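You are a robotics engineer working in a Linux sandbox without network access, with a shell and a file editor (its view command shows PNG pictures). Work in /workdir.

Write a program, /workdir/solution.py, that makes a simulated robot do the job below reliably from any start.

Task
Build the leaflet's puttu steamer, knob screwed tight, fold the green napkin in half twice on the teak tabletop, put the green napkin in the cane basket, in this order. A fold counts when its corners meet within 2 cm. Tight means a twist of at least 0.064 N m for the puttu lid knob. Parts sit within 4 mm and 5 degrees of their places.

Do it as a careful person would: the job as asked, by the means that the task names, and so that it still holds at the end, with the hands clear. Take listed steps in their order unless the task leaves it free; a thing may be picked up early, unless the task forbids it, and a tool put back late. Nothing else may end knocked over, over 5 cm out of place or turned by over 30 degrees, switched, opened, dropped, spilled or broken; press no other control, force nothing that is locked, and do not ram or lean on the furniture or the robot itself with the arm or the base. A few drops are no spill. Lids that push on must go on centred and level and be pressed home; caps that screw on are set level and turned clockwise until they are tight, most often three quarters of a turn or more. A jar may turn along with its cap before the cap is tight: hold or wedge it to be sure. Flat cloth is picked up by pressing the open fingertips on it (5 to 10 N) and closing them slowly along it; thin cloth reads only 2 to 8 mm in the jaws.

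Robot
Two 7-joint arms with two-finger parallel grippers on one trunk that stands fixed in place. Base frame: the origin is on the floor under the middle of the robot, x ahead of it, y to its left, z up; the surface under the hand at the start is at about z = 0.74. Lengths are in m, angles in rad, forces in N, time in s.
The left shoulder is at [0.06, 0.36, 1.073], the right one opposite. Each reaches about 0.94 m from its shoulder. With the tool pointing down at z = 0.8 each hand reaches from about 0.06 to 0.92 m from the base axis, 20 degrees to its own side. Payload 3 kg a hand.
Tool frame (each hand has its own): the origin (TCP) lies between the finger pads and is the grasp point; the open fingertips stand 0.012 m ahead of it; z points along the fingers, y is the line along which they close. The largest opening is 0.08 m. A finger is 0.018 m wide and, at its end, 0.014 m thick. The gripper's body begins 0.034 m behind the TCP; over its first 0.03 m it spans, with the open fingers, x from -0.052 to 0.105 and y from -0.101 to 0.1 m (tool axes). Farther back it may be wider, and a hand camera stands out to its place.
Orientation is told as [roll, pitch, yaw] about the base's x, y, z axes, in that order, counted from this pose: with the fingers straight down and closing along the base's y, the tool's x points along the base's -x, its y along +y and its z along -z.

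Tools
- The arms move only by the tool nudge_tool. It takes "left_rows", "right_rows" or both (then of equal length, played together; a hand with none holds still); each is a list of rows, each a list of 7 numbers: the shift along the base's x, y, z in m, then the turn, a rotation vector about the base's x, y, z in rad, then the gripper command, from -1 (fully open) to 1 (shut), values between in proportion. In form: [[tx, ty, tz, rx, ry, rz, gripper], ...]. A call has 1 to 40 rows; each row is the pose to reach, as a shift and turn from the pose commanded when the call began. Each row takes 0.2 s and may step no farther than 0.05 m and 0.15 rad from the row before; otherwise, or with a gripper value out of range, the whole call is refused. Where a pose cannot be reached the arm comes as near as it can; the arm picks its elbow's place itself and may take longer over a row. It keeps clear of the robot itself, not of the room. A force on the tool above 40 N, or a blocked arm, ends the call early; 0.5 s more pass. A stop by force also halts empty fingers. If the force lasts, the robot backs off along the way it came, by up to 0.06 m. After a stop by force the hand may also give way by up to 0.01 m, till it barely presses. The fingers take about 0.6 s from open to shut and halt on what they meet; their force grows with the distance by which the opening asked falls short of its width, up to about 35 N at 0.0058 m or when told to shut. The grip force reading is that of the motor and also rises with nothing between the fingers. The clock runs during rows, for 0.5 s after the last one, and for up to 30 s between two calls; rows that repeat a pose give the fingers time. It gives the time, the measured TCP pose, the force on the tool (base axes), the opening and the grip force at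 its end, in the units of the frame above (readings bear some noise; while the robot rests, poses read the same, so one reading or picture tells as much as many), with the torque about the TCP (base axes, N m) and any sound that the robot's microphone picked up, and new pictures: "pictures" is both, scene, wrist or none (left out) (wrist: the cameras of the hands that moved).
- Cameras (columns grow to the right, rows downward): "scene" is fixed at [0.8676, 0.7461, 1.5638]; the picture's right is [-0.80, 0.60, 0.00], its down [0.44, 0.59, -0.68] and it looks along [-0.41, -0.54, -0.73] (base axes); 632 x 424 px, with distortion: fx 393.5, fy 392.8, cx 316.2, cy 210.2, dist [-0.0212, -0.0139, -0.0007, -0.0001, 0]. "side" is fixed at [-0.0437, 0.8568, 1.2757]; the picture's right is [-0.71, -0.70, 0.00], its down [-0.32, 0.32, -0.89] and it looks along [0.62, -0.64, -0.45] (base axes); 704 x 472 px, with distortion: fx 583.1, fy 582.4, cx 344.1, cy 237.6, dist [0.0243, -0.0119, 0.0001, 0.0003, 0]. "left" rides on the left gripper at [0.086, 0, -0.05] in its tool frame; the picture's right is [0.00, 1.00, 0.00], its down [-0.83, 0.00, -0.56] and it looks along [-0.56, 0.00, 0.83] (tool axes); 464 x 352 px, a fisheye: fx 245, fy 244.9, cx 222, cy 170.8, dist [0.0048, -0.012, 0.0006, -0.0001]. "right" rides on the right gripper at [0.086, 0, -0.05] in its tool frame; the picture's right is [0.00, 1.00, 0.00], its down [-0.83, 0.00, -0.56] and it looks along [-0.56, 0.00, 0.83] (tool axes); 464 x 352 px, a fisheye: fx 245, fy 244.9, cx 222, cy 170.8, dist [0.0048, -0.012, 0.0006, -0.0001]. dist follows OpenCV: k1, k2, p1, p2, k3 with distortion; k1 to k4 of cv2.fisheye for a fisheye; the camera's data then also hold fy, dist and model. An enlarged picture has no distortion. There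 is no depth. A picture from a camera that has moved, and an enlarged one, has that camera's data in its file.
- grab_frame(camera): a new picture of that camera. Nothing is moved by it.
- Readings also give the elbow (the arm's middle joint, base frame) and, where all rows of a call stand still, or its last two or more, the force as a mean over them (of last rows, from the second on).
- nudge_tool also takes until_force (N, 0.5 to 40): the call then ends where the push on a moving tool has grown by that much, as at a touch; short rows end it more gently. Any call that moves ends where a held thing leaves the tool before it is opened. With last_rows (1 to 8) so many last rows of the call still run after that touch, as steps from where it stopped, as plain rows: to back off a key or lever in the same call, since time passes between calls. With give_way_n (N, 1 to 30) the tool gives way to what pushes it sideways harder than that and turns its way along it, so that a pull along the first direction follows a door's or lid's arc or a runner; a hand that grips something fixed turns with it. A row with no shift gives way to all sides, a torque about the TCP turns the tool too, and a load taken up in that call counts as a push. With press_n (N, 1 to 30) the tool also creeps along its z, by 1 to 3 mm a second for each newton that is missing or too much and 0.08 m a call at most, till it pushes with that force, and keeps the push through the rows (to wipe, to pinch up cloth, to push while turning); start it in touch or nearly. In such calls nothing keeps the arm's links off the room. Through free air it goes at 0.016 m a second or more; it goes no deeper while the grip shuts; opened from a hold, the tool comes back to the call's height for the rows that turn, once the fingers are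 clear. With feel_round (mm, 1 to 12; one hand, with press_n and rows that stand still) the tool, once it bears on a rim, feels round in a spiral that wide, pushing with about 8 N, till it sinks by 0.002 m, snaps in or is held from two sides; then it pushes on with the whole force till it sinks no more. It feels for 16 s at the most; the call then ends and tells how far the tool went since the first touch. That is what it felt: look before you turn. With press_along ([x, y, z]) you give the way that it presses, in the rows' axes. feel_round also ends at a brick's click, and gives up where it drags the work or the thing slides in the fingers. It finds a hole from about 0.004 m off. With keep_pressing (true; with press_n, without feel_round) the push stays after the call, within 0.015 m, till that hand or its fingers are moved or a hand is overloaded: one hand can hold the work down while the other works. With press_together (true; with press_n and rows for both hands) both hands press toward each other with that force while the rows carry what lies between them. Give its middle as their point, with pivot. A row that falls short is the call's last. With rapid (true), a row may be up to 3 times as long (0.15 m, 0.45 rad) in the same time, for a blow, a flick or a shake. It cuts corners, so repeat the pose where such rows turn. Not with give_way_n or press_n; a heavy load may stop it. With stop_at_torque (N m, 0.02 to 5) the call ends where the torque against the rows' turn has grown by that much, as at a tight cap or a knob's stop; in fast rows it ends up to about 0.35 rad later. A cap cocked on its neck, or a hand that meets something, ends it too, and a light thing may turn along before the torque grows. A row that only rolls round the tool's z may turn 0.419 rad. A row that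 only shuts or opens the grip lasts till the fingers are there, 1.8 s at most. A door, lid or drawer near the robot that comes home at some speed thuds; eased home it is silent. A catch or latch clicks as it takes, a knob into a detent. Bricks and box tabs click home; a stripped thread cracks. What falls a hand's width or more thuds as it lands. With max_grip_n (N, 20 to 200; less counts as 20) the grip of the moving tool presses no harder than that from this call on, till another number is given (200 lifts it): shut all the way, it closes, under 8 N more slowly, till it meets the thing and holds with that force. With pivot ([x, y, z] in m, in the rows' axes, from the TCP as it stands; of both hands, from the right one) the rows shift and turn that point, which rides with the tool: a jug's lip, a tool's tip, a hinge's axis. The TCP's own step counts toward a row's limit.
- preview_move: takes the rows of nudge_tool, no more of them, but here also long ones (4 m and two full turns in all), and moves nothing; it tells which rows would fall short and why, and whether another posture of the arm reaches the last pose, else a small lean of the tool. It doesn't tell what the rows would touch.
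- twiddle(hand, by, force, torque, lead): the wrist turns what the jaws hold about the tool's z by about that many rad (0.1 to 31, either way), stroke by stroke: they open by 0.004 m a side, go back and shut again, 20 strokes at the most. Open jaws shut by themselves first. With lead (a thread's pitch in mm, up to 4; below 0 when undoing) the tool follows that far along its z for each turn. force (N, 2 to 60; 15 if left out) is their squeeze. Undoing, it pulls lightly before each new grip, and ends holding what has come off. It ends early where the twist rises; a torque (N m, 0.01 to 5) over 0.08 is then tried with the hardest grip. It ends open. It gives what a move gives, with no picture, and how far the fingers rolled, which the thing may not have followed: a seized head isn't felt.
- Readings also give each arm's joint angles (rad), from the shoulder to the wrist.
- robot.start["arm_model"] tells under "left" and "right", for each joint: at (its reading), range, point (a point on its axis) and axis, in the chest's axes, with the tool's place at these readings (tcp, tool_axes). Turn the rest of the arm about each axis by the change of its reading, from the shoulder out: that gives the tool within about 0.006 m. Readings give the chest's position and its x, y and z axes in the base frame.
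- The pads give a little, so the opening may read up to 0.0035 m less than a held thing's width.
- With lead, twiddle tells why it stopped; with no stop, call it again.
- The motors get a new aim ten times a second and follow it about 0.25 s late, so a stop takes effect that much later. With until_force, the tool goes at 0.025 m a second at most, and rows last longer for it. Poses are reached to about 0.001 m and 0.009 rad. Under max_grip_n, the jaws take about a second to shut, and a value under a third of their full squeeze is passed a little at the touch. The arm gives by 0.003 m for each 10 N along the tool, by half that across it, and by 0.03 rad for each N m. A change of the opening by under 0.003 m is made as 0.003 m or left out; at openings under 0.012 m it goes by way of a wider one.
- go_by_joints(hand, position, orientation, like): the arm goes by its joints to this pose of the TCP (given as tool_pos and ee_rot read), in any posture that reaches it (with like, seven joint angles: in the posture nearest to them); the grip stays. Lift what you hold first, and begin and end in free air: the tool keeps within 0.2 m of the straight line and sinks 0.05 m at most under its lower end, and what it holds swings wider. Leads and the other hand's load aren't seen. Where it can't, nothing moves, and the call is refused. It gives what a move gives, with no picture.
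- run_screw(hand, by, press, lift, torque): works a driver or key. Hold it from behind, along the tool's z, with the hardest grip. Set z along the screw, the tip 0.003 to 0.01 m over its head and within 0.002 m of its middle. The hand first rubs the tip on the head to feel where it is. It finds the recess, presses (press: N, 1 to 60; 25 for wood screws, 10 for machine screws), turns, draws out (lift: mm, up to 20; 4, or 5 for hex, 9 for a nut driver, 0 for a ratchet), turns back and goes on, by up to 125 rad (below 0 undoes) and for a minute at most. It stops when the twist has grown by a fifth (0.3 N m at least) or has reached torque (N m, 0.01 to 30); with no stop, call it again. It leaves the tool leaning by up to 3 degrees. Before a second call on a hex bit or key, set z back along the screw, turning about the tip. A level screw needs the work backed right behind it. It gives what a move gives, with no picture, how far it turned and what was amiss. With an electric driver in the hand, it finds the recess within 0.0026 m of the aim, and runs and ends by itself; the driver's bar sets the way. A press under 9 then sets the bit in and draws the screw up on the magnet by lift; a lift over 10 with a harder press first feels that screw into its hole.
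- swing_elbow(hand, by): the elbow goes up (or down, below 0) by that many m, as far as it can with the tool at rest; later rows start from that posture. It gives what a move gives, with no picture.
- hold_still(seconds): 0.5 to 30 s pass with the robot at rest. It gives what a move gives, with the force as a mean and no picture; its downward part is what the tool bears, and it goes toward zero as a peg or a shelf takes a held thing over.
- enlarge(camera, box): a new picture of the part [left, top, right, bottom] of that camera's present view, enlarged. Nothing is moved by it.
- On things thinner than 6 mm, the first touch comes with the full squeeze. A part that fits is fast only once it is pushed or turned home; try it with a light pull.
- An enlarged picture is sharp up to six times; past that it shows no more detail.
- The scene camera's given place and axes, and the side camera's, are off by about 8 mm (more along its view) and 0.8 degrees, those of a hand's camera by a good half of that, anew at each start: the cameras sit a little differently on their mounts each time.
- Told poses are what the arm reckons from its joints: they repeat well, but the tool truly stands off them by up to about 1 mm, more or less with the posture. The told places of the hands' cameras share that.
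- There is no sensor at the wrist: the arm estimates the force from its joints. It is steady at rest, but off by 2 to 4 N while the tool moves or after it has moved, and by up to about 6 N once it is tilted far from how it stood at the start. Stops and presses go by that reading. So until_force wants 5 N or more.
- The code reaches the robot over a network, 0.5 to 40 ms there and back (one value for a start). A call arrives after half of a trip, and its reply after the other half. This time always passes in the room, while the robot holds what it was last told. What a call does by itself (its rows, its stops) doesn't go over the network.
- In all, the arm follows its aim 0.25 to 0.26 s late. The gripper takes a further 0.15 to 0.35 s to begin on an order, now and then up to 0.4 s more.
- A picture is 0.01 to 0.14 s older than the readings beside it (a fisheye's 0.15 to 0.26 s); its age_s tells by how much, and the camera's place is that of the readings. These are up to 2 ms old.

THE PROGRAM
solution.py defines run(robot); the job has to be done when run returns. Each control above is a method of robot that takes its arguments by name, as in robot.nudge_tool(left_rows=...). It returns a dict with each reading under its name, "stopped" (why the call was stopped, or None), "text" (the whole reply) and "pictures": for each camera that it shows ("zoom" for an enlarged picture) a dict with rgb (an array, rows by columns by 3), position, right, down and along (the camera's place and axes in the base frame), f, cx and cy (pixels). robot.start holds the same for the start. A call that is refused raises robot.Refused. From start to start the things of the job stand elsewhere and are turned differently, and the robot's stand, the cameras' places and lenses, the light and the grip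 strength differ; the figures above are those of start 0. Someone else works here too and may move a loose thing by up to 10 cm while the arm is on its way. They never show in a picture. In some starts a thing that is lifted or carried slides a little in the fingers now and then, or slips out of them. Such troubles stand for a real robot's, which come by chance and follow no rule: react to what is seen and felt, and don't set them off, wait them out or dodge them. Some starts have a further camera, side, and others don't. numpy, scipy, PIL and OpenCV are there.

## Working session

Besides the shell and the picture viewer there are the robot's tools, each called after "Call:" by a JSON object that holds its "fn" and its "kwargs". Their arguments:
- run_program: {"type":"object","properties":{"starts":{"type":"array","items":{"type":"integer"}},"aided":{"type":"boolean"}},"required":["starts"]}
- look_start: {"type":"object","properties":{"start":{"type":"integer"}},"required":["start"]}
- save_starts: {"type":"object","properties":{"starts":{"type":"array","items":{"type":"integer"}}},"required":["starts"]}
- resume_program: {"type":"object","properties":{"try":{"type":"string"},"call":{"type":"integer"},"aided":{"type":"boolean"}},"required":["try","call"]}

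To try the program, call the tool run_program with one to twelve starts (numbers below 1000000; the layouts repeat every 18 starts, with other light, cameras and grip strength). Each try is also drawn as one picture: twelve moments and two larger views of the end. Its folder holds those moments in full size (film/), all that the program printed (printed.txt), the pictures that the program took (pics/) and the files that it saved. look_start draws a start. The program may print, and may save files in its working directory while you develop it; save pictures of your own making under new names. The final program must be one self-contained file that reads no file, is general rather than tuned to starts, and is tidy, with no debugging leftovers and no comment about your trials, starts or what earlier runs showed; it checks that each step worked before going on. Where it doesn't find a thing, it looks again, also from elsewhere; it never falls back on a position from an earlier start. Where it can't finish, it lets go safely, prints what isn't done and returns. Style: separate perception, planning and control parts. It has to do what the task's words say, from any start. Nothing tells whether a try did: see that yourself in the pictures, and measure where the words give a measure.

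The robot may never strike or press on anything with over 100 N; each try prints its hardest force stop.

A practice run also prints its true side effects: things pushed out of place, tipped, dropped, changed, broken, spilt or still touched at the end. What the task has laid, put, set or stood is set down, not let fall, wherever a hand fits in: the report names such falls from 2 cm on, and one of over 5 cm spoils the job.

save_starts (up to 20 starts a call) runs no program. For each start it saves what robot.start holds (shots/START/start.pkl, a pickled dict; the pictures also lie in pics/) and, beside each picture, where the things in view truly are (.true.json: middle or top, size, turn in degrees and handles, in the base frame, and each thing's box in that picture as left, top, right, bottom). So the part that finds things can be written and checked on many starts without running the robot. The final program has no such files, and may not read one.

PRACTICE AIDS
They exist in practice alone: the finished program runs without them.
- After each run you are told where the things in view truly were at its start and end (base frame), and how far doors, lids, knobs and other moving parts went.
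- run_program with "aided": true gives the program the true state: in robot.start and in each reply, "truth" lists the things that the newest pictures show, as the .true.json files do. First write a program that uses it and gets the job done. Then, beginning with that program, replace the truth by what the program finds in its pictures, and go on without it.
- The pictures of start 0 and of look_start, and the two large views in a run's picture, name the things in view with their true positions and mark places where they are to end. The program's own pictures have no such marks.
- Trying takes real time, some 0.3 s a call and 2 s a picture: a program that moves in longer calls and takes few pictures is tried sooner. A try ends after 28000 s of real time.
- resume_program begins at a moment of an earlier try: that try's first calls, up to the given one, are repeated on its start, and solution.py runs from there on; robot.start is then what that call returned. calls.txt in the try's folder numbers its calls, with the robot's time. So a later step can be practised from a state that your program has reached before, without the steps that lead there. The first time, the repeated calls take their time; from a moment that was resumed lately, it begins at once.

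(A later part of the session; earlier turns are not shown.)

```bash
cd /workdir; cat src/00_geometry.py src/10_camera.py src/20_shapes.py
```

```text
"""Build the puttu steamer, fold the green napkin twice and lay it in the cane basket.

The file has three parts: perception (pictures to places), planning (places to
hand poses) and control (hand poses to robot calls, each step checked).
"""
import functools
import itertools
import re
from dataclasses import dataclass, field, replace

import cv2
import numpy as np
from scipy import ndimage, signal
from scipy.spatial import cKDTree
from scipy.spatial.transform import Rotation

HANDS = ("left", "right")
UP = np.array([0.0, 0.0, 1.0])
FINGERS_DOWN = np.diag([-1.0, 1.0, -1.0])
FULL_OPENING = 0.08
FINGERTIP = 0.012


class StepFailed(Exception):
    """A step could not be carried out or did not pass its check."""


def other(hand):
    return "right" if hand == "left" else "left"


def vec(*values):
    return np.array(values, dtype=float)


def norm(v):
    return np.linalg.norm(v, axis=-1)


def unit(v):
    v = np.asarray(v, dtype=float)
    return v / np.maximum(norm(v), 1e-12)[..., None]


def level(v):
    """The horizontal part of a vector."""
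    return vec(v[0], v[1], 0.0)


def at_height(p, z):
    return vec(p[0], p[1], z)


def heading(v):
    return float(np.arctan2(v[1], v[0]))


def toward(angle):
    return vec(np.cos(angle), np.sin(angle), 0.0)


def wrap(angle):
    return (angle + np.pi) % (2 * np.pi) - np.pi


def angle_between(a, b):
    return float(np.arccos(np.clip(unit(a) @ unit(b), -1.0, 1.0)))


def frame(origin, angle):
    """The level pose whose x axis has the given heading."""
    return Pose(origin, turn(UP * angle))


def turn(rotation_vector):
    return Rotation.from_rotvec(rotation_vector).as_matrix()


def turn_vector(matrix):
    return Rotation.from_matrix(matrix).as_rotvec()


def turn_onto(a, b):
    """The smallest rotation that takes direction a to direction b."""
    axis = np.cross(a, b)
    if norm(axis) < 1e-9:
        axis = np.cross(a, vec(0.6, 0.48, 0.64))
    return turn(unit(axis) * angle_between(a, b))


def pointing_down(yaw=0.0, lean=(0.0, 0.0)):
    """Tool axes with the fingers down, turned by yaw; the fingertips swing toward lean (rad)."""
    return turn(vec(lean[1], -lean[0], 0.0)) @ turn(UP * yaw) @ FINGERS_DOWN


@dataclass(frozen=True)
class Pose:
    p: np.ndarray
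    R: np.ndarray

    def __matmul__(self, local):
        if isinstance(local, Pose):
            return Pose(self.p + self.R @ local.p, self.R @ local.R)
        return self.p + np.asarray(local) @ self.R.T

    def inverse(self):
        return Pose(-self.R.T @ self.p, self.R.T)

    def shifted(self, shift):
        return Pose(self.p + shift, self.R)

    def raised(self, height):
        return self.shifted(UP * height)

    def nudged(self, change):
        """Shifted by change[:3] and turned about its own origin by change[3:]."""
        return Pose(self.p + change[:3], turn(change[3:]) @ self.R)

    def blend(self, goal, share):
        return self.nudged(share * np.r_[goal.p - self.p, turn_vector(goal.R @ self.R.T)])

    @property
    def axis(self):
        return self.R[:, 2]


# ---------------------------------------------------------------------------
# Perception: cameras
# ---------------------------------------------------------------------------

BRIGHTNESS, WARMTH, YELLOWNESS = range(3)
TEAK = vec(0.0, 0.76, -0.02)
LEAST_WARMTH = 0.45


@dataclass
class Mount:
    """What is known of a hand camera: its shift and turn off the told place, in its own axes, and its colour cast."""
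    error: np.ndarray = field(default_factory=lambda: np.zeros(6))
    cast: np.ndarray = field(default_factory=lambda: np.zeros(3))


class View:
    """One picture with its camera; `tool` is the pose of the hand that carries the camera."""

    def __init__(self, picture, tool, opening, mount):
        self.rgb = picture["rgb"]
        self.size = np.array(self.rgb.shape[1::-1])
        self.focal = vec(picture["f"], picture.get("fy", picture["f"]))
        self.centre = vec(picture["cx"], picture["cy"])
        self.fisheye = picture["dist"] if picture.get("model") == "fisheye" else None
        axes = np.array([picture["right"], picture["down"], picture["along"]]).T
        self.told = Pose(np.array(picture["position"]), Rotation.from_matrix(axes).as_matrix())
        self.tool, self.opening, self.mount = tool, opening, mount

    def camera(self, error=None):
        error = self.mount.error if error is None else error
        return self.told @ Pose(error[:3], turn(error[3:]))

    def project(self, points, error=None):
        camera = self.camera(error)
        local = (np.asarray(points) - camera.p) @ camera.R
        flat = local[..., :2] / np.maximum(local[..., 2:], 1e-3)
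        if self.fisheye is not None:
            radius = norm(flat)[..., None] + 1e-12
            angle = np.arctan(radius)
            flat = flat / radius * angle * np.polyval([*self.fisheye[::-1], 1.0], angle ** 2)
        return self.centre + self.focal * flat

    def pixels_per_metre(self, points):
        return self.focal[0] / norm(points - self.told.p)

    def raw_colours(self):
        red, green, blue = cv2.split(np.log(cv2.GaussianBlur(self.rgb.astype(np.float32), (0, 0), 0.8) + 4))
        return cv2.merge([green, red - blue, 2 * green - red - blue])

    @property
    def colours(self):
        """Brightness, warmth and yellowness of each pixel, on a logarithmic scale."""
        return self.raw_colours - self.mount.cast.astype(np.float32)

    def hidden(self):
        """A mask of the border and of what the gripper hides."""
        mask = np.pad(np.zeros(self.size[::-1] - 4, np.uint8), 2, constant_values=255)
        hiding = [*hand_boxes(self.opening)[:4] + [[-0.0015], [0.0015]], [(-0.03, -0.102, -0.07), (0.028, 0.102, -0.034)]]
        for box in hiding:
            corners = self.tool @ np.array(list(itertools.product(*np.transpose(box))))
            cv2.fillConvexPoly(mask, cv2.convexHull(self.project(corners).clip(-9999, 9999).astype(np.int32)), 255)
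        return mask | cv2.morphologyEx((self.rgb.max(axis=2) == 0).astype(np.uint8), cv2.MORPH_OPEN, np.ones((9, 9), np.uint8))

    def sees(self, pixels):
        return sample(self.hidden, pixels) == 0


def sample(image, pixels):
    """The image's values at the pixels, interpolated."""
    flat = np.asarray(pixels, dtype=np.float32).reshape(-1, 2).clip(-9999, 9999)
    padded = np.pad(flat, ((0, 1024 - len(flat) % 1024), (0, 0))).reshape(-1, 1024, 2)
    values = cv2.remap(image, padded, None, cv2.INTER_LINEAR, borderMode=cv2.BORDER_REPLICATE)
    return values.reshape(-1, *image.shape[2:])[:len(flat)].reshape(*pixels.shape[:-1], *image.shape[2:])


class Plan:
    """A picture laid on a level plane and seen from above; rows run along x, columns along y."""

    def __init__(self, view, low, high, height, step=0.001):
        self.low, self.step, self.height = np.array(low[:2]), step, height
        x, y = np.meshgrid(np.arange(low[0], high[0], step), np.arange(low[1], high[1], step), indexing="ij")
        self.grid = np.dstack([x, y, np.full_like(x, height)])
        pixels = view.project(self.grid)
        self.seen = view.sees(pixels)
        self.brightness, self.warmth, self.yellowness = cv2.split(sample(view.colours, pixels))

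    def points(self, cells):
        """The places of cells given as (column, row)."""
        cells = np.reshape(cells, (-1, 2))
        return np.c_[self.low + cells[:, ::-1] * self.step, np.full(len(cells), self.height)]

    def cells(self, points):
        return ((points[..., :2] - self.low) / self.step)[..., ::-1]

    def at(self, image, points):
        return ndimage.map_coordinates(image, np.moveaxis(self.cells(points)[..., ::-1], -1, 0), order=0)

    def morph(self, mask, operation, diameter):
        disc = cv2.getStructuringElement(cv2.MORPH_ELLIPSE, (int(diameter / self.step) | 1,) * 2)
        return cv2.morphologyEx(mask.astype(np.uint8), operation, disc) > 0

    def outline(self, mask):
        return self.points(max(cv2.findContours(mask.astype(np.uint8), cv2.RETR_EXTERNAL, cv2.CHAIN_APPROX_NONE)[0], key=len))


def largest_patch(mask):
    labels, _ = ndimage.label(mask)
    return ndimage.binary_fill_holes(labels == 1 + np.argmax(np.bincount(labels.ravel(), minlength=2)[1:]))


def bounding_rectangle(points):
    """The pose (x along the longer side, away from the robot) and the sides of the least rectangle round level points."""
    middle, sides, degrees = cv2.minAreaRect((1000 * points[:, :2]).astype(np.float32))
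    yaw = np.radians(degrees + 90 * (sides[0] < sides[1]))
    return Pose(at_height(np.array(middle) / 1000, points[0, 2]), turn(UP * wrap(2 * yaw) / 2)), np.sort(sides)[::-1] / 1000


# ---------------------------------------------------------------------------
# Perception: models of the things
# ---------------------------------------------------------------------------

def ring(radius, height, count):
    angles = np.linspace(0, 2 * np.pi, count, endpoint=False)
    return np.c_[radius * np.cos(angles), radius * np.sin(angles), np.full(count, height)]


def subdivided(line, spacing):
    """Points along a polyline, with the direction of the line at each."""
    pieces = [(a + share * (b - a), unit(b - a)) for a, b in itertools.pairwise(line)
              for count in [int(norm(b - a) / spacing) + 1] for share in (np.arange(count) + 0.5) / count]
    return np.array(pieces).transpose(1, 0, 2)


@dataclass(frozen=True, eq=False)
class Turned:
    """A solid of revolution about z: its profile (radius, height) from the foot up, and its sharp rims."""
    profile: np.ndarray
    rims: np.ndarray

    def surface(self):
        closed = np.r_[[(0, self.profile[0, 1])], self.profile, [(0, self.profile[-1, 1])]]
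        outline = np.r_[self.profile, subdivided(closed, 0.008)[0]]
        return np.concatenate([ring(r, z, int(2 * np.pi * r / 0.006) + 6) for r, z in outline])

    def contains(self, points, margin=0.0):
        radii, heights = self.profile.T
        radius = np.interp(points[..., 2], heights + 1e-7 * np.arange(len(heights)), radii)
        return (norm(points[..., :2]) < radius + margin) & (np.abs(points[..., 2] - heights[[0, -1]].mean()) < np.ptp(heights) / 2 + margin)

    def flanks(self):
        return subdivided(self.profile, 0.003)

    def contour(self, eye):
        """Points and tangents of the rims and of the flanks where they turn away from the eye."""
        rims = np.concatenate([ring(r, z, int(1200 * r) + 10) for r, z in self.rims])
        places, slopes = self.flanks
        cosines = (places[:, 0] + slopes[:, 0] * (eye[2] - places[:, 1]) / np.maximum(slopes[:, 1], 1e-6)) / (norm(eye[:2]) + 1e-9)
        limb = np.abs(cosines) < 0.97
        points, tangents = [rims], [unit(np.cross(UP, rims))]
        for side in (-1, 1):
            angles = heading(eye) + side * np.arccos(cosines[limb])
            for result, (radial, axial) in ((points, places[limb].T), (tangents, slopes[limb].T)):
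                result.append(np.c_[radial * np.cos(angles), radial * np.sin(angles), axial])
        return np.concatenate(points), np.concatenate(tangents)


@dataclass(frozen=True, eq=False)
class Part:
    """A part of the steamer. Its frame has the origin in the middle of the foot, z up the axis and x along the handle."""
    name: str
    body: Turned
    side_tilt: float
    handle: Turned = None

    @property
    def height(self):
        return self.body.profile[-1, 1]

    @property
    def radius(self):
        return self.body.profile[:, 0].max()

    @property
    def solids(self):
        return [(Pose(np.zeros(3), np.eye(3)), self.body)] + [(HANDLE_FRAME, self.handle)] * (self.handle is not None)

    def surface(self):
        return np.concatenate([place @ solid.surface for place, solid in self.solids])

    def contains(self, points, margin=0.0):
        return np.any([solid.contains(place.inverse() @ points, margin) for place, solid in self.solids], axis=0)

    def hides(self, points, eye):
        rays = points[:, None] + unit(eye - points)[:, None] * np.geomspace(0.002, 0.16, 24)[:, None]
        return self.contains(rays, -0.0006).any(axis=1)

    def contour(self, eye):
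        pieces = [(place @ points, tangents @ place.R.T) for place, solid in self.solids
                  for points, tangents in [solid.contour(place.inverse() @ eye)]]
        points, tangents = map(np.concatenate, zip(*pieces))
        shown = ~self.hides(points, eye)
        return points[shown], tangents[shown]

    def contrast(self, steps):
        return np.hypot(0.5 * steps[..., BRIGHTNESS], steps[..., WARMTH])


@dataclass(frozen=True, eq=False)
class Slab:
    """A yellowish box on the table, with its origin in the middle of its underside."""
    name: str
    size: np.ndarray

    @property
    def corners(self):
        return np.array([(1, 1, 2), (-1, 1, 2), (-1, -1, 2), (1, -1, 2), (1, 1, 2)]) * self.size / 2

    def covers(self, points, margin=0.0):
        return (np.abs(points[..., :2]) < self.size[:2] / 2 + margin).all(axis=-1)

    def contour(self, eye):
        """The upper edges of the sides that face away from the eye."""
        points, tangents = subdivided(self.corners, 0.008)
        straight = norm(points[:, None] - self.corners).min(axis=1) > 0.03
        shown = straight & ((np.cross(tangents, UP) * (eye - points)).sum(axis=1) < 0)
        return points[shown], tangents[shown]

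    def contrast(self, steps):
        return np.maximum(2 * steps[..., YELLOWNESS] - 2 * np.abs(steps[..., WARMTH]), 0)


def millimetres(*rows):
    return np.array(rows, dtype=float) / 1000


def turned(profile, rims):
    return Turned(millimetres(*profile), millimetres(*rims))


HANDLE_FRAME = Pose(vec(0, 0, 0.048), turn(vec(0, np.pi / 2, 0)))
POT = Part("pot", turned([(48, 0), (56.5, 10), (57.5, 45), (52, 58), (35.5, 78), (35.5, 98)], [(35.3, 98)]), np.radians(90))
NOZZLE = Part("nozzle", turned([(32, 0), (32, 8), (40, 8), (40, 10), (9, 22), (9, 41), (5, 44)], [(40, 10), (4.5, 44)]),
              np.radians(136))
CUP = Part("cup", turned([(22, 0), (22, 2), (13.8, 8.5), (13.8, 16), (24, 18), (36.5, 34), (43, 62)], [(42.7, 62), (22, 1)]),
           np.radians(68), turned([(7, 45), (7, 92)], [(7, 92)]))
SIEVE = Part("sieve", turned([(21, 0), (21, 3), (4.5, 3), (4.5, 12), (6.5, 12), (6.5, 28)], [(21, 3), (6, 28)]), np.radians(120))
LID = Part("lid", turned([(37.5, 0), (37.5, 6), (45, 6), (45, 9), (36, 14.5), (20, 20.5), (7.2, 22), (7.2, 30), (2.5, 30), (2.5, 40)],
                         [(45, 9), (7.2, 30)]), np.radians(144))
KNOB = Part("knob", turned([(9.5, 0), (11.5, 3), (11.5, 16), (9.5, 19)], [(11.5, 16), (11.5, 3)]), np.radians(90))
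PARTS = (POT, NOZZLE, CUP, SIEVE, LID, KNOB)

TABLE = 0.74
BOARD = Slab("board", vec(0.34, 0.26, 0.01))
BASKET = Slab("basket", vec(0.25, 0.25, 0.035))
BASKET_FLOOR = 0.005
LEAFLET_WIDTH, LEAFLET_DEPTH, LEAFLET_HEIGHT = 0.42, 0.193, 0.265
TABLE_DEPTH, SHELF_SETBACK, SHELF_UNDERSIDE = 0.78, 0.52, 1.35
```

```bash
cd /workdir; cat src/22_fit.py src/24_room.py src/30_napkin.py
```

```text
# ---------------------------------------------------------------------------
# Perception: fitting models to edges
# ---------------------------------------------------------------------------

FREE = vec(0.02, 0.02, 0.02, 0.5, 0.5, 0.5)
FLAT = vec(0.02, 0.02, 1e-5, 1e-5, 1e-5, 0.2)
MOUNT_SPREAD = vec(0.003, 0.003, 0.007, 0.006, 0.006, 0.008)
EDGE_NOISE = 0.002
ROUGH, FINE = (0.008, 0.006, 0.004, 0.003, 0.002, 0.0015), (0.003, 0.002, 0.0012, 0.0008)


class Edges:
    """The edges that a picture shows near the contour of a model."""

    def __init__(self, model, pose, view, reach, others=()):
        eye = view.camera().p
        points, tangents = model.contour(pose.inverse() @ eye)
        places = pose @ points
        pixels = view.project(places)
        along = view.project(pose @ (points + 0.001 * tangents)) - pixels
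        scale = view.pixels_per_metre(places)
        shown = view.sees(pixels) & (norm(along) > 0.0003 * scale)
        for part, at in others:
            shown &= ~part.hides(at.inverse() @ places, at.inverse() @ eye)
        self.view, self.points, self.scale = view, points[shown], scale[shown]
        self.normals = unit(along[shown])[:, ::-1] * (1, -1)
        span = max(2.0, reach * np.median(self.scale)) if shown.any() else 2.0
        offsets = np.arange(-np.ceil(2 * span) - 3, np.ceil(2 * span) + 4) / 2
        across = pixels[shown, None] + offsets[:, None] * self.normals[:, None]
        beside = 1.5 * unit(along[shown])[:, None]
        profile = sum(sample(view.raw_colours, across + k * beside) for k in (-1, 0, 1)) / 3
        contrast = model.contrast(profile[:, 4:] - profile[:, :-4])
        offsets = offsets[2:-2]
        peak = np.pad((contrast[:, 1:-1] >= contrast[:, :-2]) & (contrast[:, 1:-1] > contrast[:, 2:]), ((0, 0), (1, 1)))
        best = np.argmax(peak * np.sqrt(contrast) * np.exp(-0.5 * (offsets / span) ** 2), axis=1).clip(1, len(offsets) - 2)
        before, top, after = (contrast[np.arange(len(best)), best + k] for k in (-1, 0, 1))
        self.offsets = offsets[best] + 0.25 * np.clip((after - before) / np.maximum(2 * top - before - after, 1e-6), -1, 1)
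        self.strengths = peak.any(axis=1) * np.clip((top - 0.03) / 0.12, 0, 1)
        self.found = pixels[shown] + self.offsets[:, None] * self.normals

    def misses(self, pose, error=None):
        """How far the contour lies off the edges, in metres."""
        return ((self.view.project(pose @ self.points, error) - self.found) * self.normals).sum(axis=1) / self.scale

    @property
    def agreement(self):
        tolerance = np.maximum(0.8, 0.0005 * self.scale)
        return self.strengths * np.exp(-0.5 * (self.offsets / tolerance) ** 2)


def fit(poses, views, reaches, spread=None, others=(), mount=None):
    """Move the models {model: pose} onto the edges in the views; with a mount, find the camera's place as well."""
    start, error = dict(poses), None if mount is None else mount.error
    spreads = np.concatenate([spread if spread is not None else FLAT if isinstance(model, Slab) else FREE for model in poses])
    spreads = spreads if mount is None else np.r_[spreads, MOUNT_SPREAD]
    change = np.zeros(len(spreads))

    def moved(values):
        return {model: pose.nudged(values[6 * i:6 * i + 6]) for i, (model, pose) in enumerate(start.items())}

    for reach in reaches:
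        poses = moved(change)
        hiding = [*others, *((model, pose) for model, pose in poses.items() if isinstance(model, Part))]
        found = [(model, Edges(model, pose, view, reach, [h for h in hiding if h[0] is not model]))
                 for model, pose in poses.items() for view in views]

        def misses(values):
            placed = moved(values)
            return np.concatenate([edges.misses(placed[model], None if mount is None else error + values[-6:]) for model, edges in found])

        miss = misses(change)
        slopes = np.array([misses(change + 1e-5 * step) - miss for step in np.eye(len(change))]).T / 1e-5
        strengths, step = np.concatenate([edges.strengths for _, edges in found]), np.zeros(len(change))
        for _ in range(4):
            weights = strengths / (1 + ((miss + slopes @ step) / (0.25 * reach)) ** 2) / EDGE_NOISE ** 2
            step = -np.linalg.solve(slopes.T * weights @ slopes + np.diag(spreads ** -2.0), slopes.T * weights @ miss + change / spreads ** 2)
        change += step
        if mount is not None:
            mount.error = error + change[-6:]
    return moved(change)


def agreement(model, pose, views, others=()):
    """The share of the model's contour that the pictures bear out."""
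    marks = np.concatenate([Edges(model, pose, view, 0.001, others).agreement for view in views])
    return marks.sum() / (len(marks) + 8)


# ---------------------------------------------------------------------------
# Perception: the table and what stands on it
# ---------------------------------------------------------------------------

@dataclass
class Room:
    """The table's front edge (x), its ends (y), and where the things on it are. Walls rise at its back and its right end."""
    front: float = 0.24
    ends: tuple = (-0.56, 1.0)
    board: Pose = None
    basket: Pose = None
    leaflet: Pose = None
    napkin: np.ndarray = field(default_factory=lambda: np.empty((0, 3)))
    parts: dict = field(default_factory=dict)

    def on_board(self, points, margin=0.0):
        return np.zeros(points.shape[:-1], bool) if self.board is None else BOARD.covers(self.board.inverse() @ points, margin)

    def in_basket(self, points, margin=0.0):
        return np.zeros(points.shape[:-1], bool) if self.basket is None else BASKET.covers(self.basket.inverse() @ points, margin)

    def floor(self, points):
        """The height of what a thing would stand on."""
        return TABLE + BOARD.size[2] * self.on_board(points) + BASKET_FLOOR * self.in_basket(points)

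    def to_walls(self, points):
        """The distance to the nearest of the walls and the shelf."""
        x, y, z = np.moveaxis(points, -1, 0)
        return np.min([self.front + TABLE_DEPTH - x, y - self.ends[0], np.maximum(self.front + SHELF_SETBACK - x, SHELF_UNDERSIDE - z)], axis=0)

    def obstacles(self, without=()):
        """Points on everything that stands up from the table."""
        clouds = [pose @ part.surface for part, pose in self.parts.items() if part not in without] + [np.empty((0, 3))]
        if self.basket is not None:
            clouds.append(self.basket @ subdivided(BASKET.corners, 0.006)[0])
        if self.leaflet is not None:
            x, y = (grid.ravel() for grid in np.meshgrid(np.linspace(0, 1, 45), np.linspace(-0.5, 0.5, 36)))
            clouds.append(self.leaflet @ np.c_[LEAFLET_DEPTH * x, LEAFLET_WIDTH * y, LEAFLET_HEIGHT * (1 - np.abs(2 * x - 1))])
        return np.concatenate(clouds)

    def is_open_table(self, points, margin=0.0):
        """Whether the points lie over the table and before the leaflet."""
        inside = (points[..., 0] > self.front + margin) & (points[..., 1] > self.ends[0] + margin) & (points[..., 1] < self.ends[1] - margin)
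        if self.leaflet is None:
            return inside
        local = self.leaflet.inverse() @ points
        return inside & ((local[..., 0] < -margin) | (np.abs(local[..., 1]) > LEAFLET_WIDTH / 2 + margin))


def colour_cast(view):
    """How far the camera shows the teak, which fills most of the picture, off its true colour."""
    colours = view.raw_colours[(view.hidden == 0) & (view.raw_colours[..., WARMTH] > LEAST_WARMTH)]
    return (np.median(colours, axis=0) - TEAK) * (0, 1, 1)


def whole_table(view, height=TABLE):
    return Plan(view, (0.1, -1.0), (1.1, 1.1), height, 0.002)


def find_slab(slab, view, least, most):
    """The pose of the board or the basket: the patch of warm colour with a yellowness between least and most."""
    plan = whole_table(view, TABLE + slab.size[2])
    yellowness = cv2.GaussianBlur(plan.yellowness, (0, 0), 1.5)
    mask = plan.seen & (plan.warmth > LEAST_WARMTH) & (least < yellowness) & (yellowness < most)
    mask = largest_patch(plan.morph(plan.morph(mask, cv2.MORPH_OPEN, 0.014), cv2.MORPH_CLOSE, 0.02))
    if mask.sum() * plan.step ** 2 < 0.35 * slab.size[0] * slab.size[1]:
        raise StepFailed(f"the {slab.name} is not in sight")
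    pose = bounding_rectangle(plan.outline(mask))[0]
    return fit({slab: Pose(at_height(pose.p, TABLE), pose.R)}, [view], (0.03, 0.02, 0.012, 0.008, 0.005))[slab]


def find_board(view):
    return find_slab(BOARD, view, 0.34, 2.0)


def find_basket(view):
    return find_slab(BASKET, view, 0.09, 0.34)


def find_leaflet(plan, front, ends):
    """The middle of the leaflet's front foot, with x toward its back."""
    x, y = plan.grid[..., 0], plan.grid[..., 1]
    pale = plan.seen & (plan.warmth < LEAST_WARMTH) & (plan.yellowness < 0.2)
    pale &= (x > front + 0.3) & (x < front + 0.7) & (y > ends[0]) & (y < ends[1] - 0.02)
    mask = largest_patch(plan.morph(pale, cv2.MORPH_OPEN, 0.03))
    if mask.sum() * plan.step ** 2 < 0.012:
        return None
    hull = cv2.convexHull((1000 * plan.outline(mask)[:, :2]).astype(np.float32))
    corners = np.pad(cv2.approxPolyDP(hull, 8, True)[:, 0] / 1000, ((0, 0), (0, 1)), constant_values=TABLE)
    feet = [(a, b) for a, b in zip(corners, np.roll(corners, 1, axis=0)) if unit(b - a)[1] > 0.9]
    if not feet:
        return None
    first, last = max(feet, key=lambda foot: norm(foot[1] - foot[0]))
    foot = Pose(first, turn(UP * (heading(last - first) - np.pi / 2)))
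    local = foot.inverse() @ plan.grid[plan.morph(pale, cv2.MORPH_OPEN, 0.006) & plan.morph(mask, cv2.MORPH_DILATE, 0.06)]
    ends = local[local[:, 0] < 0.012, 1]
    inner_end = ends.min() + LEAFLET_WIDTH / 2 if abs(first[1]) < abs(last[1]) else ends.max() - LEAFLET_WIDTH / 2
    return Pose(foot @ vec(0, inner_end, 0), foot.R)


def find_room(view):
    plan = whole_table(view)
    top = largest_patch(plan.morph(plan.seen & (plan.warmth > 0.8 * LEAST_WARMTH), cv2.MORPH_OPEN, 0.01))
    if top.mean() < 0.1:
        raise StepFailed("the table is not in sight")
    columns = top.sum(axis=0) * plan.step > 0.1
    front = plan.low[0] + plan.step * np.percentile(top.argmax(axis=0)[columns], 30)
    ends = tuple(plan.grid[0, columns, 1][[0, -1]])
    return Room(front, ends, find_board(view), find_basket(view), find_leaflet(plan, front, ends))


# ---------------------------------------------------------------------------
# Perception: finding the steamer's parts
# ---------------------------------------------------------------------------

GOOD_MATCH = 0.42


def greyness(view):
    return np.clip((LEAST_WARMTH + 0.1 - view.colours[..., WARMTH]) / 0.2, 0, 1)


def resting_turns(part, upright):
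    """The ways in which the part can lie on a level surface."""
    if upright:
        return [np.eye(3)]
    return [turn(vec(np.pi, 0, 0))] + [turn(toward(angle) * part.side_tilt) for angle in np.arange(16) * np.pi / 8]


def likely_poses(part, views, room, upright, others, count=3):
    """The resting poses, over the whole table, at which the part's main rim best parts grey from warm colour."""
    x, y = np.meshgrid(np.arange(room.front, room.front + 0.65, 0.004), np.arange(*room.ends, 0.004))
    spots = np.c_[x.ravel(), y.ravel(), np.zeros(x.size)]
    spots = spots[room.is_open_table(spots)]
    radius, height = part.body.rims[0]
    greys = [greyness(view) * (view.colours[..., YELLOWNESS] < 0.25) for view in views]

    def shade(points):
        """The mean greyness of rows of points, and the number of views that see them."""
        pixels = [view.project(points) for view in views]
        seen = np.array([view.sees(at) for view, at in zip(views, pixels)])
        values = np.array([sample(grey, at) for grey, at in zip(greys, pixels)])
        return (values * seen).sum(axis=(0, 2)) / (seen.sum(axis=(0, 2)) + 0.1), seen.mean(axis=2).sum(axis=0)

    found, spotted = [], {}
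    for R in resting_turns(part, upright):
        rise = round((R @ (UP * height))[2] - (part.body.surface @ R.T)[:, 2].min(), 3)
        if rise not in spotted:
            centres = spots + np.outer(room.floor(spots) + rise, UP)
            grey, seen = shade(centres[:, None])
            spotted[rise] = centres[(grey > 0.45) & (seen > len(views) / 2)]
        centres = spotted[rise]
        for other_part, at in others:
            centres = centres[~other_part.contains(at.inverse() @ centres, 0.008)]
        inner, outer = (shade(centres[:, None] + ring(r, 0, 16) @ R.T)[0] for r in (radius - 0.004, radius + 0.005))
        found += [(inner[i] - 0.7 * outer[i], centres[i], R) for i in np.argsort(0.7 * outer - inner)[:200]]
    chosen = []
    for _, centre, R in sorted(found, key=lambda entry: -entry[0]):
        if all(norm(centre - pose @ (UP * height)) > radius / 2 or angle_between(R[:, 2], pose.axis) > 0.6 for pose in chosen):
            chosen.append(Pose(centre - R @ (UP * height), R))
        if len(chosen) == count * (1 if upright else 3):
            break
    return chosen


def with_handle(part, pose, views):
    """The pose turned about the part's axis to where its dark handle is."""
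    if part.handle is None:
        return pose
    poses = [pose @ Pose(np.zeros(3), turn(UP * angle)) for angle in np.arange(120) * np.pi / 60]
    rods = np.array([at @ HANDLE_FRAME @ np.outer(np.linspace(0.052, 0.088, 8), UP) for at in poses])
    colours = np.array([sample(view.colours, view.project(rods)) for view in views])
    return poses[np.argmin((colours[..., BRIGHTNESS] + 2 * colours[..., WARMTH].clip(0, LEAST_WARMTH + 0.2)).mean(axis=(0, 2)))]


def refine(part, pose, views, others=()):
    """The pose that fits the pictures best near the given one, and how well it fits."""
    bare = replace(part, handle=None)
    pose = fit({bare: pose}, views, ROUGH, others=others)[bare]
    pose = fit({part: with_handle(part, pose, views)}, views, FINE, others=others)[part]
    return pose, agreement(part, pose, views, others)


def find_part(part, views, room):
    others = [(known, pose) for known, pose in room.parts.items() if known is not part]
    best = (None, 0.0)
    for upright in (True, False):
        for guess in likely_poses(part, views, room, upright, others):
            pose, match = refine(part, guess, views, others)
            lowest = (pose @ part.surface)[:, 2].min()
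            if match > best[1] and TABLE - 0.008 < lowest < TABLE + 0.02:
                best = (pose, match)
        if best[1] > GOOD_MATCH and part is not KNOB:
            break
    return best


# ---------------------------------------------------------------------------
# Perception: the napkin
# ---------------------------------------------------------------------------

NAPKIN_SIDE = 0.36
PLAID_STRIPE, PLAID_MARGINS = 0.011, (0.025, 0.035)
OUTLINE_STEP = 0.002


@dataclass(frozen=True, eq=False)
class Tip:
    """A point of the outline that sticks out, the two edges that leave it, and how much it looks like a corner."""
    index: int
    p: np.ndarray
    edges: np.ndarray
    likeness: float

    @property
    def inward(self):
        return unit(self.edges.sum(axis=0))


def is_green(plan):
    return plan.morph(plan.seen & (plan.yellowness > 0.35) & (plan.warmth < 0.3), cv2.MORPH_OPEN, 0.003)


def napkin_patch(plan):
    body = largest_patch(plan.morph(is_green(plan), cv2.MORPH_CLOSE, 0.021))
    if body.sum() * plan.step ** 2 < 0.004:
        raise StepFailed("the napkin is not in sight")
    return body


def evenly_spaced(loop, spacing):
    loop = ndimage.gaussian_filter1d(loop, 1.0, axis=0, mode="wrap")
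    loop = np.r_[loop, loop[:1]]
    along = np.r_[0, np.cumsum(norm(np.diff(loop, axis=0)))]
    return np.stack([np.interp(np.arange(0, along[-1], spacing), along, values) for values in loop.T], axis=1)


class Napkin:
    """The napkin as it lies; its outline runs anticlockwise."""

    def __init__(self, plan, front):
        self.plan = plan
        body = napkin_patch(plan)
        cloth = plan.seen & (plan.warmth < LEAST_WARMTH) & plan.morph(body, cv2.MORPH_DILATE, 0.025) & (body | (plan.grid[..., 0] > front + 0.004))
        self.mask = largest_patch(plan.morph(cloth, cv2.MORPH_OPEN, 0.003) | body)
        self.share = self.mask.sum() * plan.step ** 2 / NAPKIN_SIDE ** 2
        self.whole = not (plan.morph(self.mask, cv2.MORPH_DILATE, 0.007) & ~np.pad(plan.seen[1:-1, 1:-1], 1)).any()
        self.stripes = np.clip(1.25 - 1.5 * plan.yellowness / np.percentile(plan.yellowness[body], 65), 0, 1) * self.mask
        self.outline = evenly_spaced(plan.outline(self.mask), OUTLINE_STEP)
        self.middle = plan.grid[self.mask].mean(axis=0)
        self.tangents = unit(np.roll(self.outline, -6, axis=0) - np.roll(self.outline, 6, axis=0))

    def run(self, index, steps):
        return np.take(self.outline, index + np.asarray(steps), axis=0, mode="wrap")

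    def tips(self):
        ahead, behind = np.roll(self.outline, -12, axis=0) - self.outline, np.roll(self.outline, 12, axis=0) - self.outline
        sharpness = np.where(np.cross(ahead, behind)[:, 2] > 0, (unit(ahead) * unit(behind)).sum(axis=1), -1)
        peaks = (sharpness > -0.85) & (sharpness == ndimage.maximum_filter1d(sharpness, 17, mode="wrap"))
        return [self.tip_at(i) for i in np.flatnonzero(peaks)]

    def tip_at(self, index):
        runs = [self.run(index, way * np.arange(3, 24)) for way in (1, -1)]
        edges = np.array([unit(run[-8:].mean(axis=0) - run[:8].mean(axis=0)) for run in runs])
        first, second = (run.mean(axis=0) for run in runs)
        meeting = first + edges[0] * np.linalg.lstsq(edges.T, second - first, rcond=None)[0][0]
        point = meeting if norm(meeting - self.outline[index]) < 0.006 else self.outline[index]
        return Tip(index, point, edges, self.corner_likeness(point, edges))

    def corner_likeness(self, point, edges):
        """How well the plaid at a tip matches that of a corner which lies flat (1 at best)."""
        u, v = np.meshgrid(*[np.arange(0.003, 0.056, 0.002)] * 2)
        patch = point + u[..., None] * edges[0] + v[..., None] * edges[1]
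        stripes, inside = self.plan.at(self.stripes, patch), self.plan.at(self.mask, patch)
        best = 0.0
        for first, second in itertools.product(np.arange(0.021, 0.039, 0.002), repeat=2):
            pattern = np.maximum(np.abs(u - first) < PLAID_STRIPE / 2, np.abs(v - second) < PLAID_STRIPE / 2)
            best = max(best, np.corrcoef(pattern.ravel(), stripes.ravel() + 1e-9 * u.ravel())[0, 1])
        return best * inside.mean() * np.clip(2 - 2 * abs(edges[0] @ edges[1]) / 0.8, 0, 1)

    def hem_likeness(self):
        """For each point of the outline, how clearly a stripe runs along it as it does along a hem (1 at best)."""
        depths = np.arange(0.006, 0.056, 0.002)
        across = self.plan.at(self.stripes, self.outline[:, None] + depths[:, None] * np.cross(UP, self.tangents)[:, None])
        across = ndimage.median_filter(across, size=(17, 1), mode="wrap")
        return np.max([across[:, np.abs(depths - margin) < 0.0035].mean(axis=1) - 2 * across[:, np.abs(depths - margin) > 0.009].mean(axis=1)
                       for margin in np.arange(0.021, 0.039, 0.002)], axis=0)

    def hem_length(self, tip, way):
        """How many steps the outline goes on as a hem from a corner, anticlockwise (way 1) or clockwise (-1)."""
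        steps = np.arange(20, int(NAPKIN_SIDE / OUTLINE_STEP))
        likeness = np.take(self.hem_likeness, tip.index + way * steps, mode="wrap")
        bend = np.take(self.tangents, tip.index + way * steps, axis=0, mode="wrap") @ (way * tip.edges[(1 - way) // 2])
        return steps[np.argmax(np.cumsum(np.where(np.minimum.accumulate(bend) > 0.5, np.where(likeness > 0.3, 1, -1.5), -9)))]

    def hem_share(self, first, last):
        """The share of the outline, anticlockwise from one tip to another, that looks like a straight hem."""
        steps = (last.index - first.index) % len(self.outline)
        if steps * OUTLINE_STEP > 1.2 * norm(last.p - first.p):
            return 0.0
        return float(np.mean(np.take(self.hem_likeness, first.index + np.arange(steps), mode="wrap") > 0.3))

    def corner_tips(self):
        """The four tips, anticlockwise, that span the most of the napkin."""
        return max(itertools.combinations(self.tips, 4), default=(),
                   key=lambda tips: np.cross(tips[2].p - tips[0].p, tips[3].p - tips[1].p)[2] + 0.004 * sum(tip.likeness for tip in tips))

    @property
    def corners(self):
        return np.array([tip.p for tip in self.corner_tips])

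    @property
    def flatness(self):
        """How like a flat corner the worst of the four is; 0 unless the napkin lies spread out as a square."""
        if not self.corner_tips:
            return 0.0
        sides, diagonals = (norm(self.corners - np.roll(self.corners, k, axis=0)) / NAPKIN_SIDE for k in (1, 2))
        square = self.share > 0.87 and sides.min() > 0.88 and sides.max() < 1.04 and diagonals.min() > 1.27
        return square * min(tip.likeness for tip in self.corner_tips)

    def middle_between(self, first, last):
        """The middle of the full-length edge from first to last (anticlockwise), going by the stripes where all are seen."""
        length, along = norm(last - first), unit(last - first)
        places = np.arange(0, length, 0.001)
        band = first + places[:, None, None] * along + np.arange(0.006, 0.04, 0.002)[:, None] * np.cross(UP, along)
        profile = ndimage.gaussian_filter1d(np.percentile(self.plan.at(self.stripes, band), 30, axis=1), 3)
        stripes = places[signal.find_peaks(profile, height=0.4, distance=25)[0]]
        if len(stripes) != 7:
            return (first + last) / 2
        lead = np.clip((stripes[0] - (length - stripes[-1])) / 2, -0.005, 0.005)
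        return first + along * (stripes[3] - lead)
```

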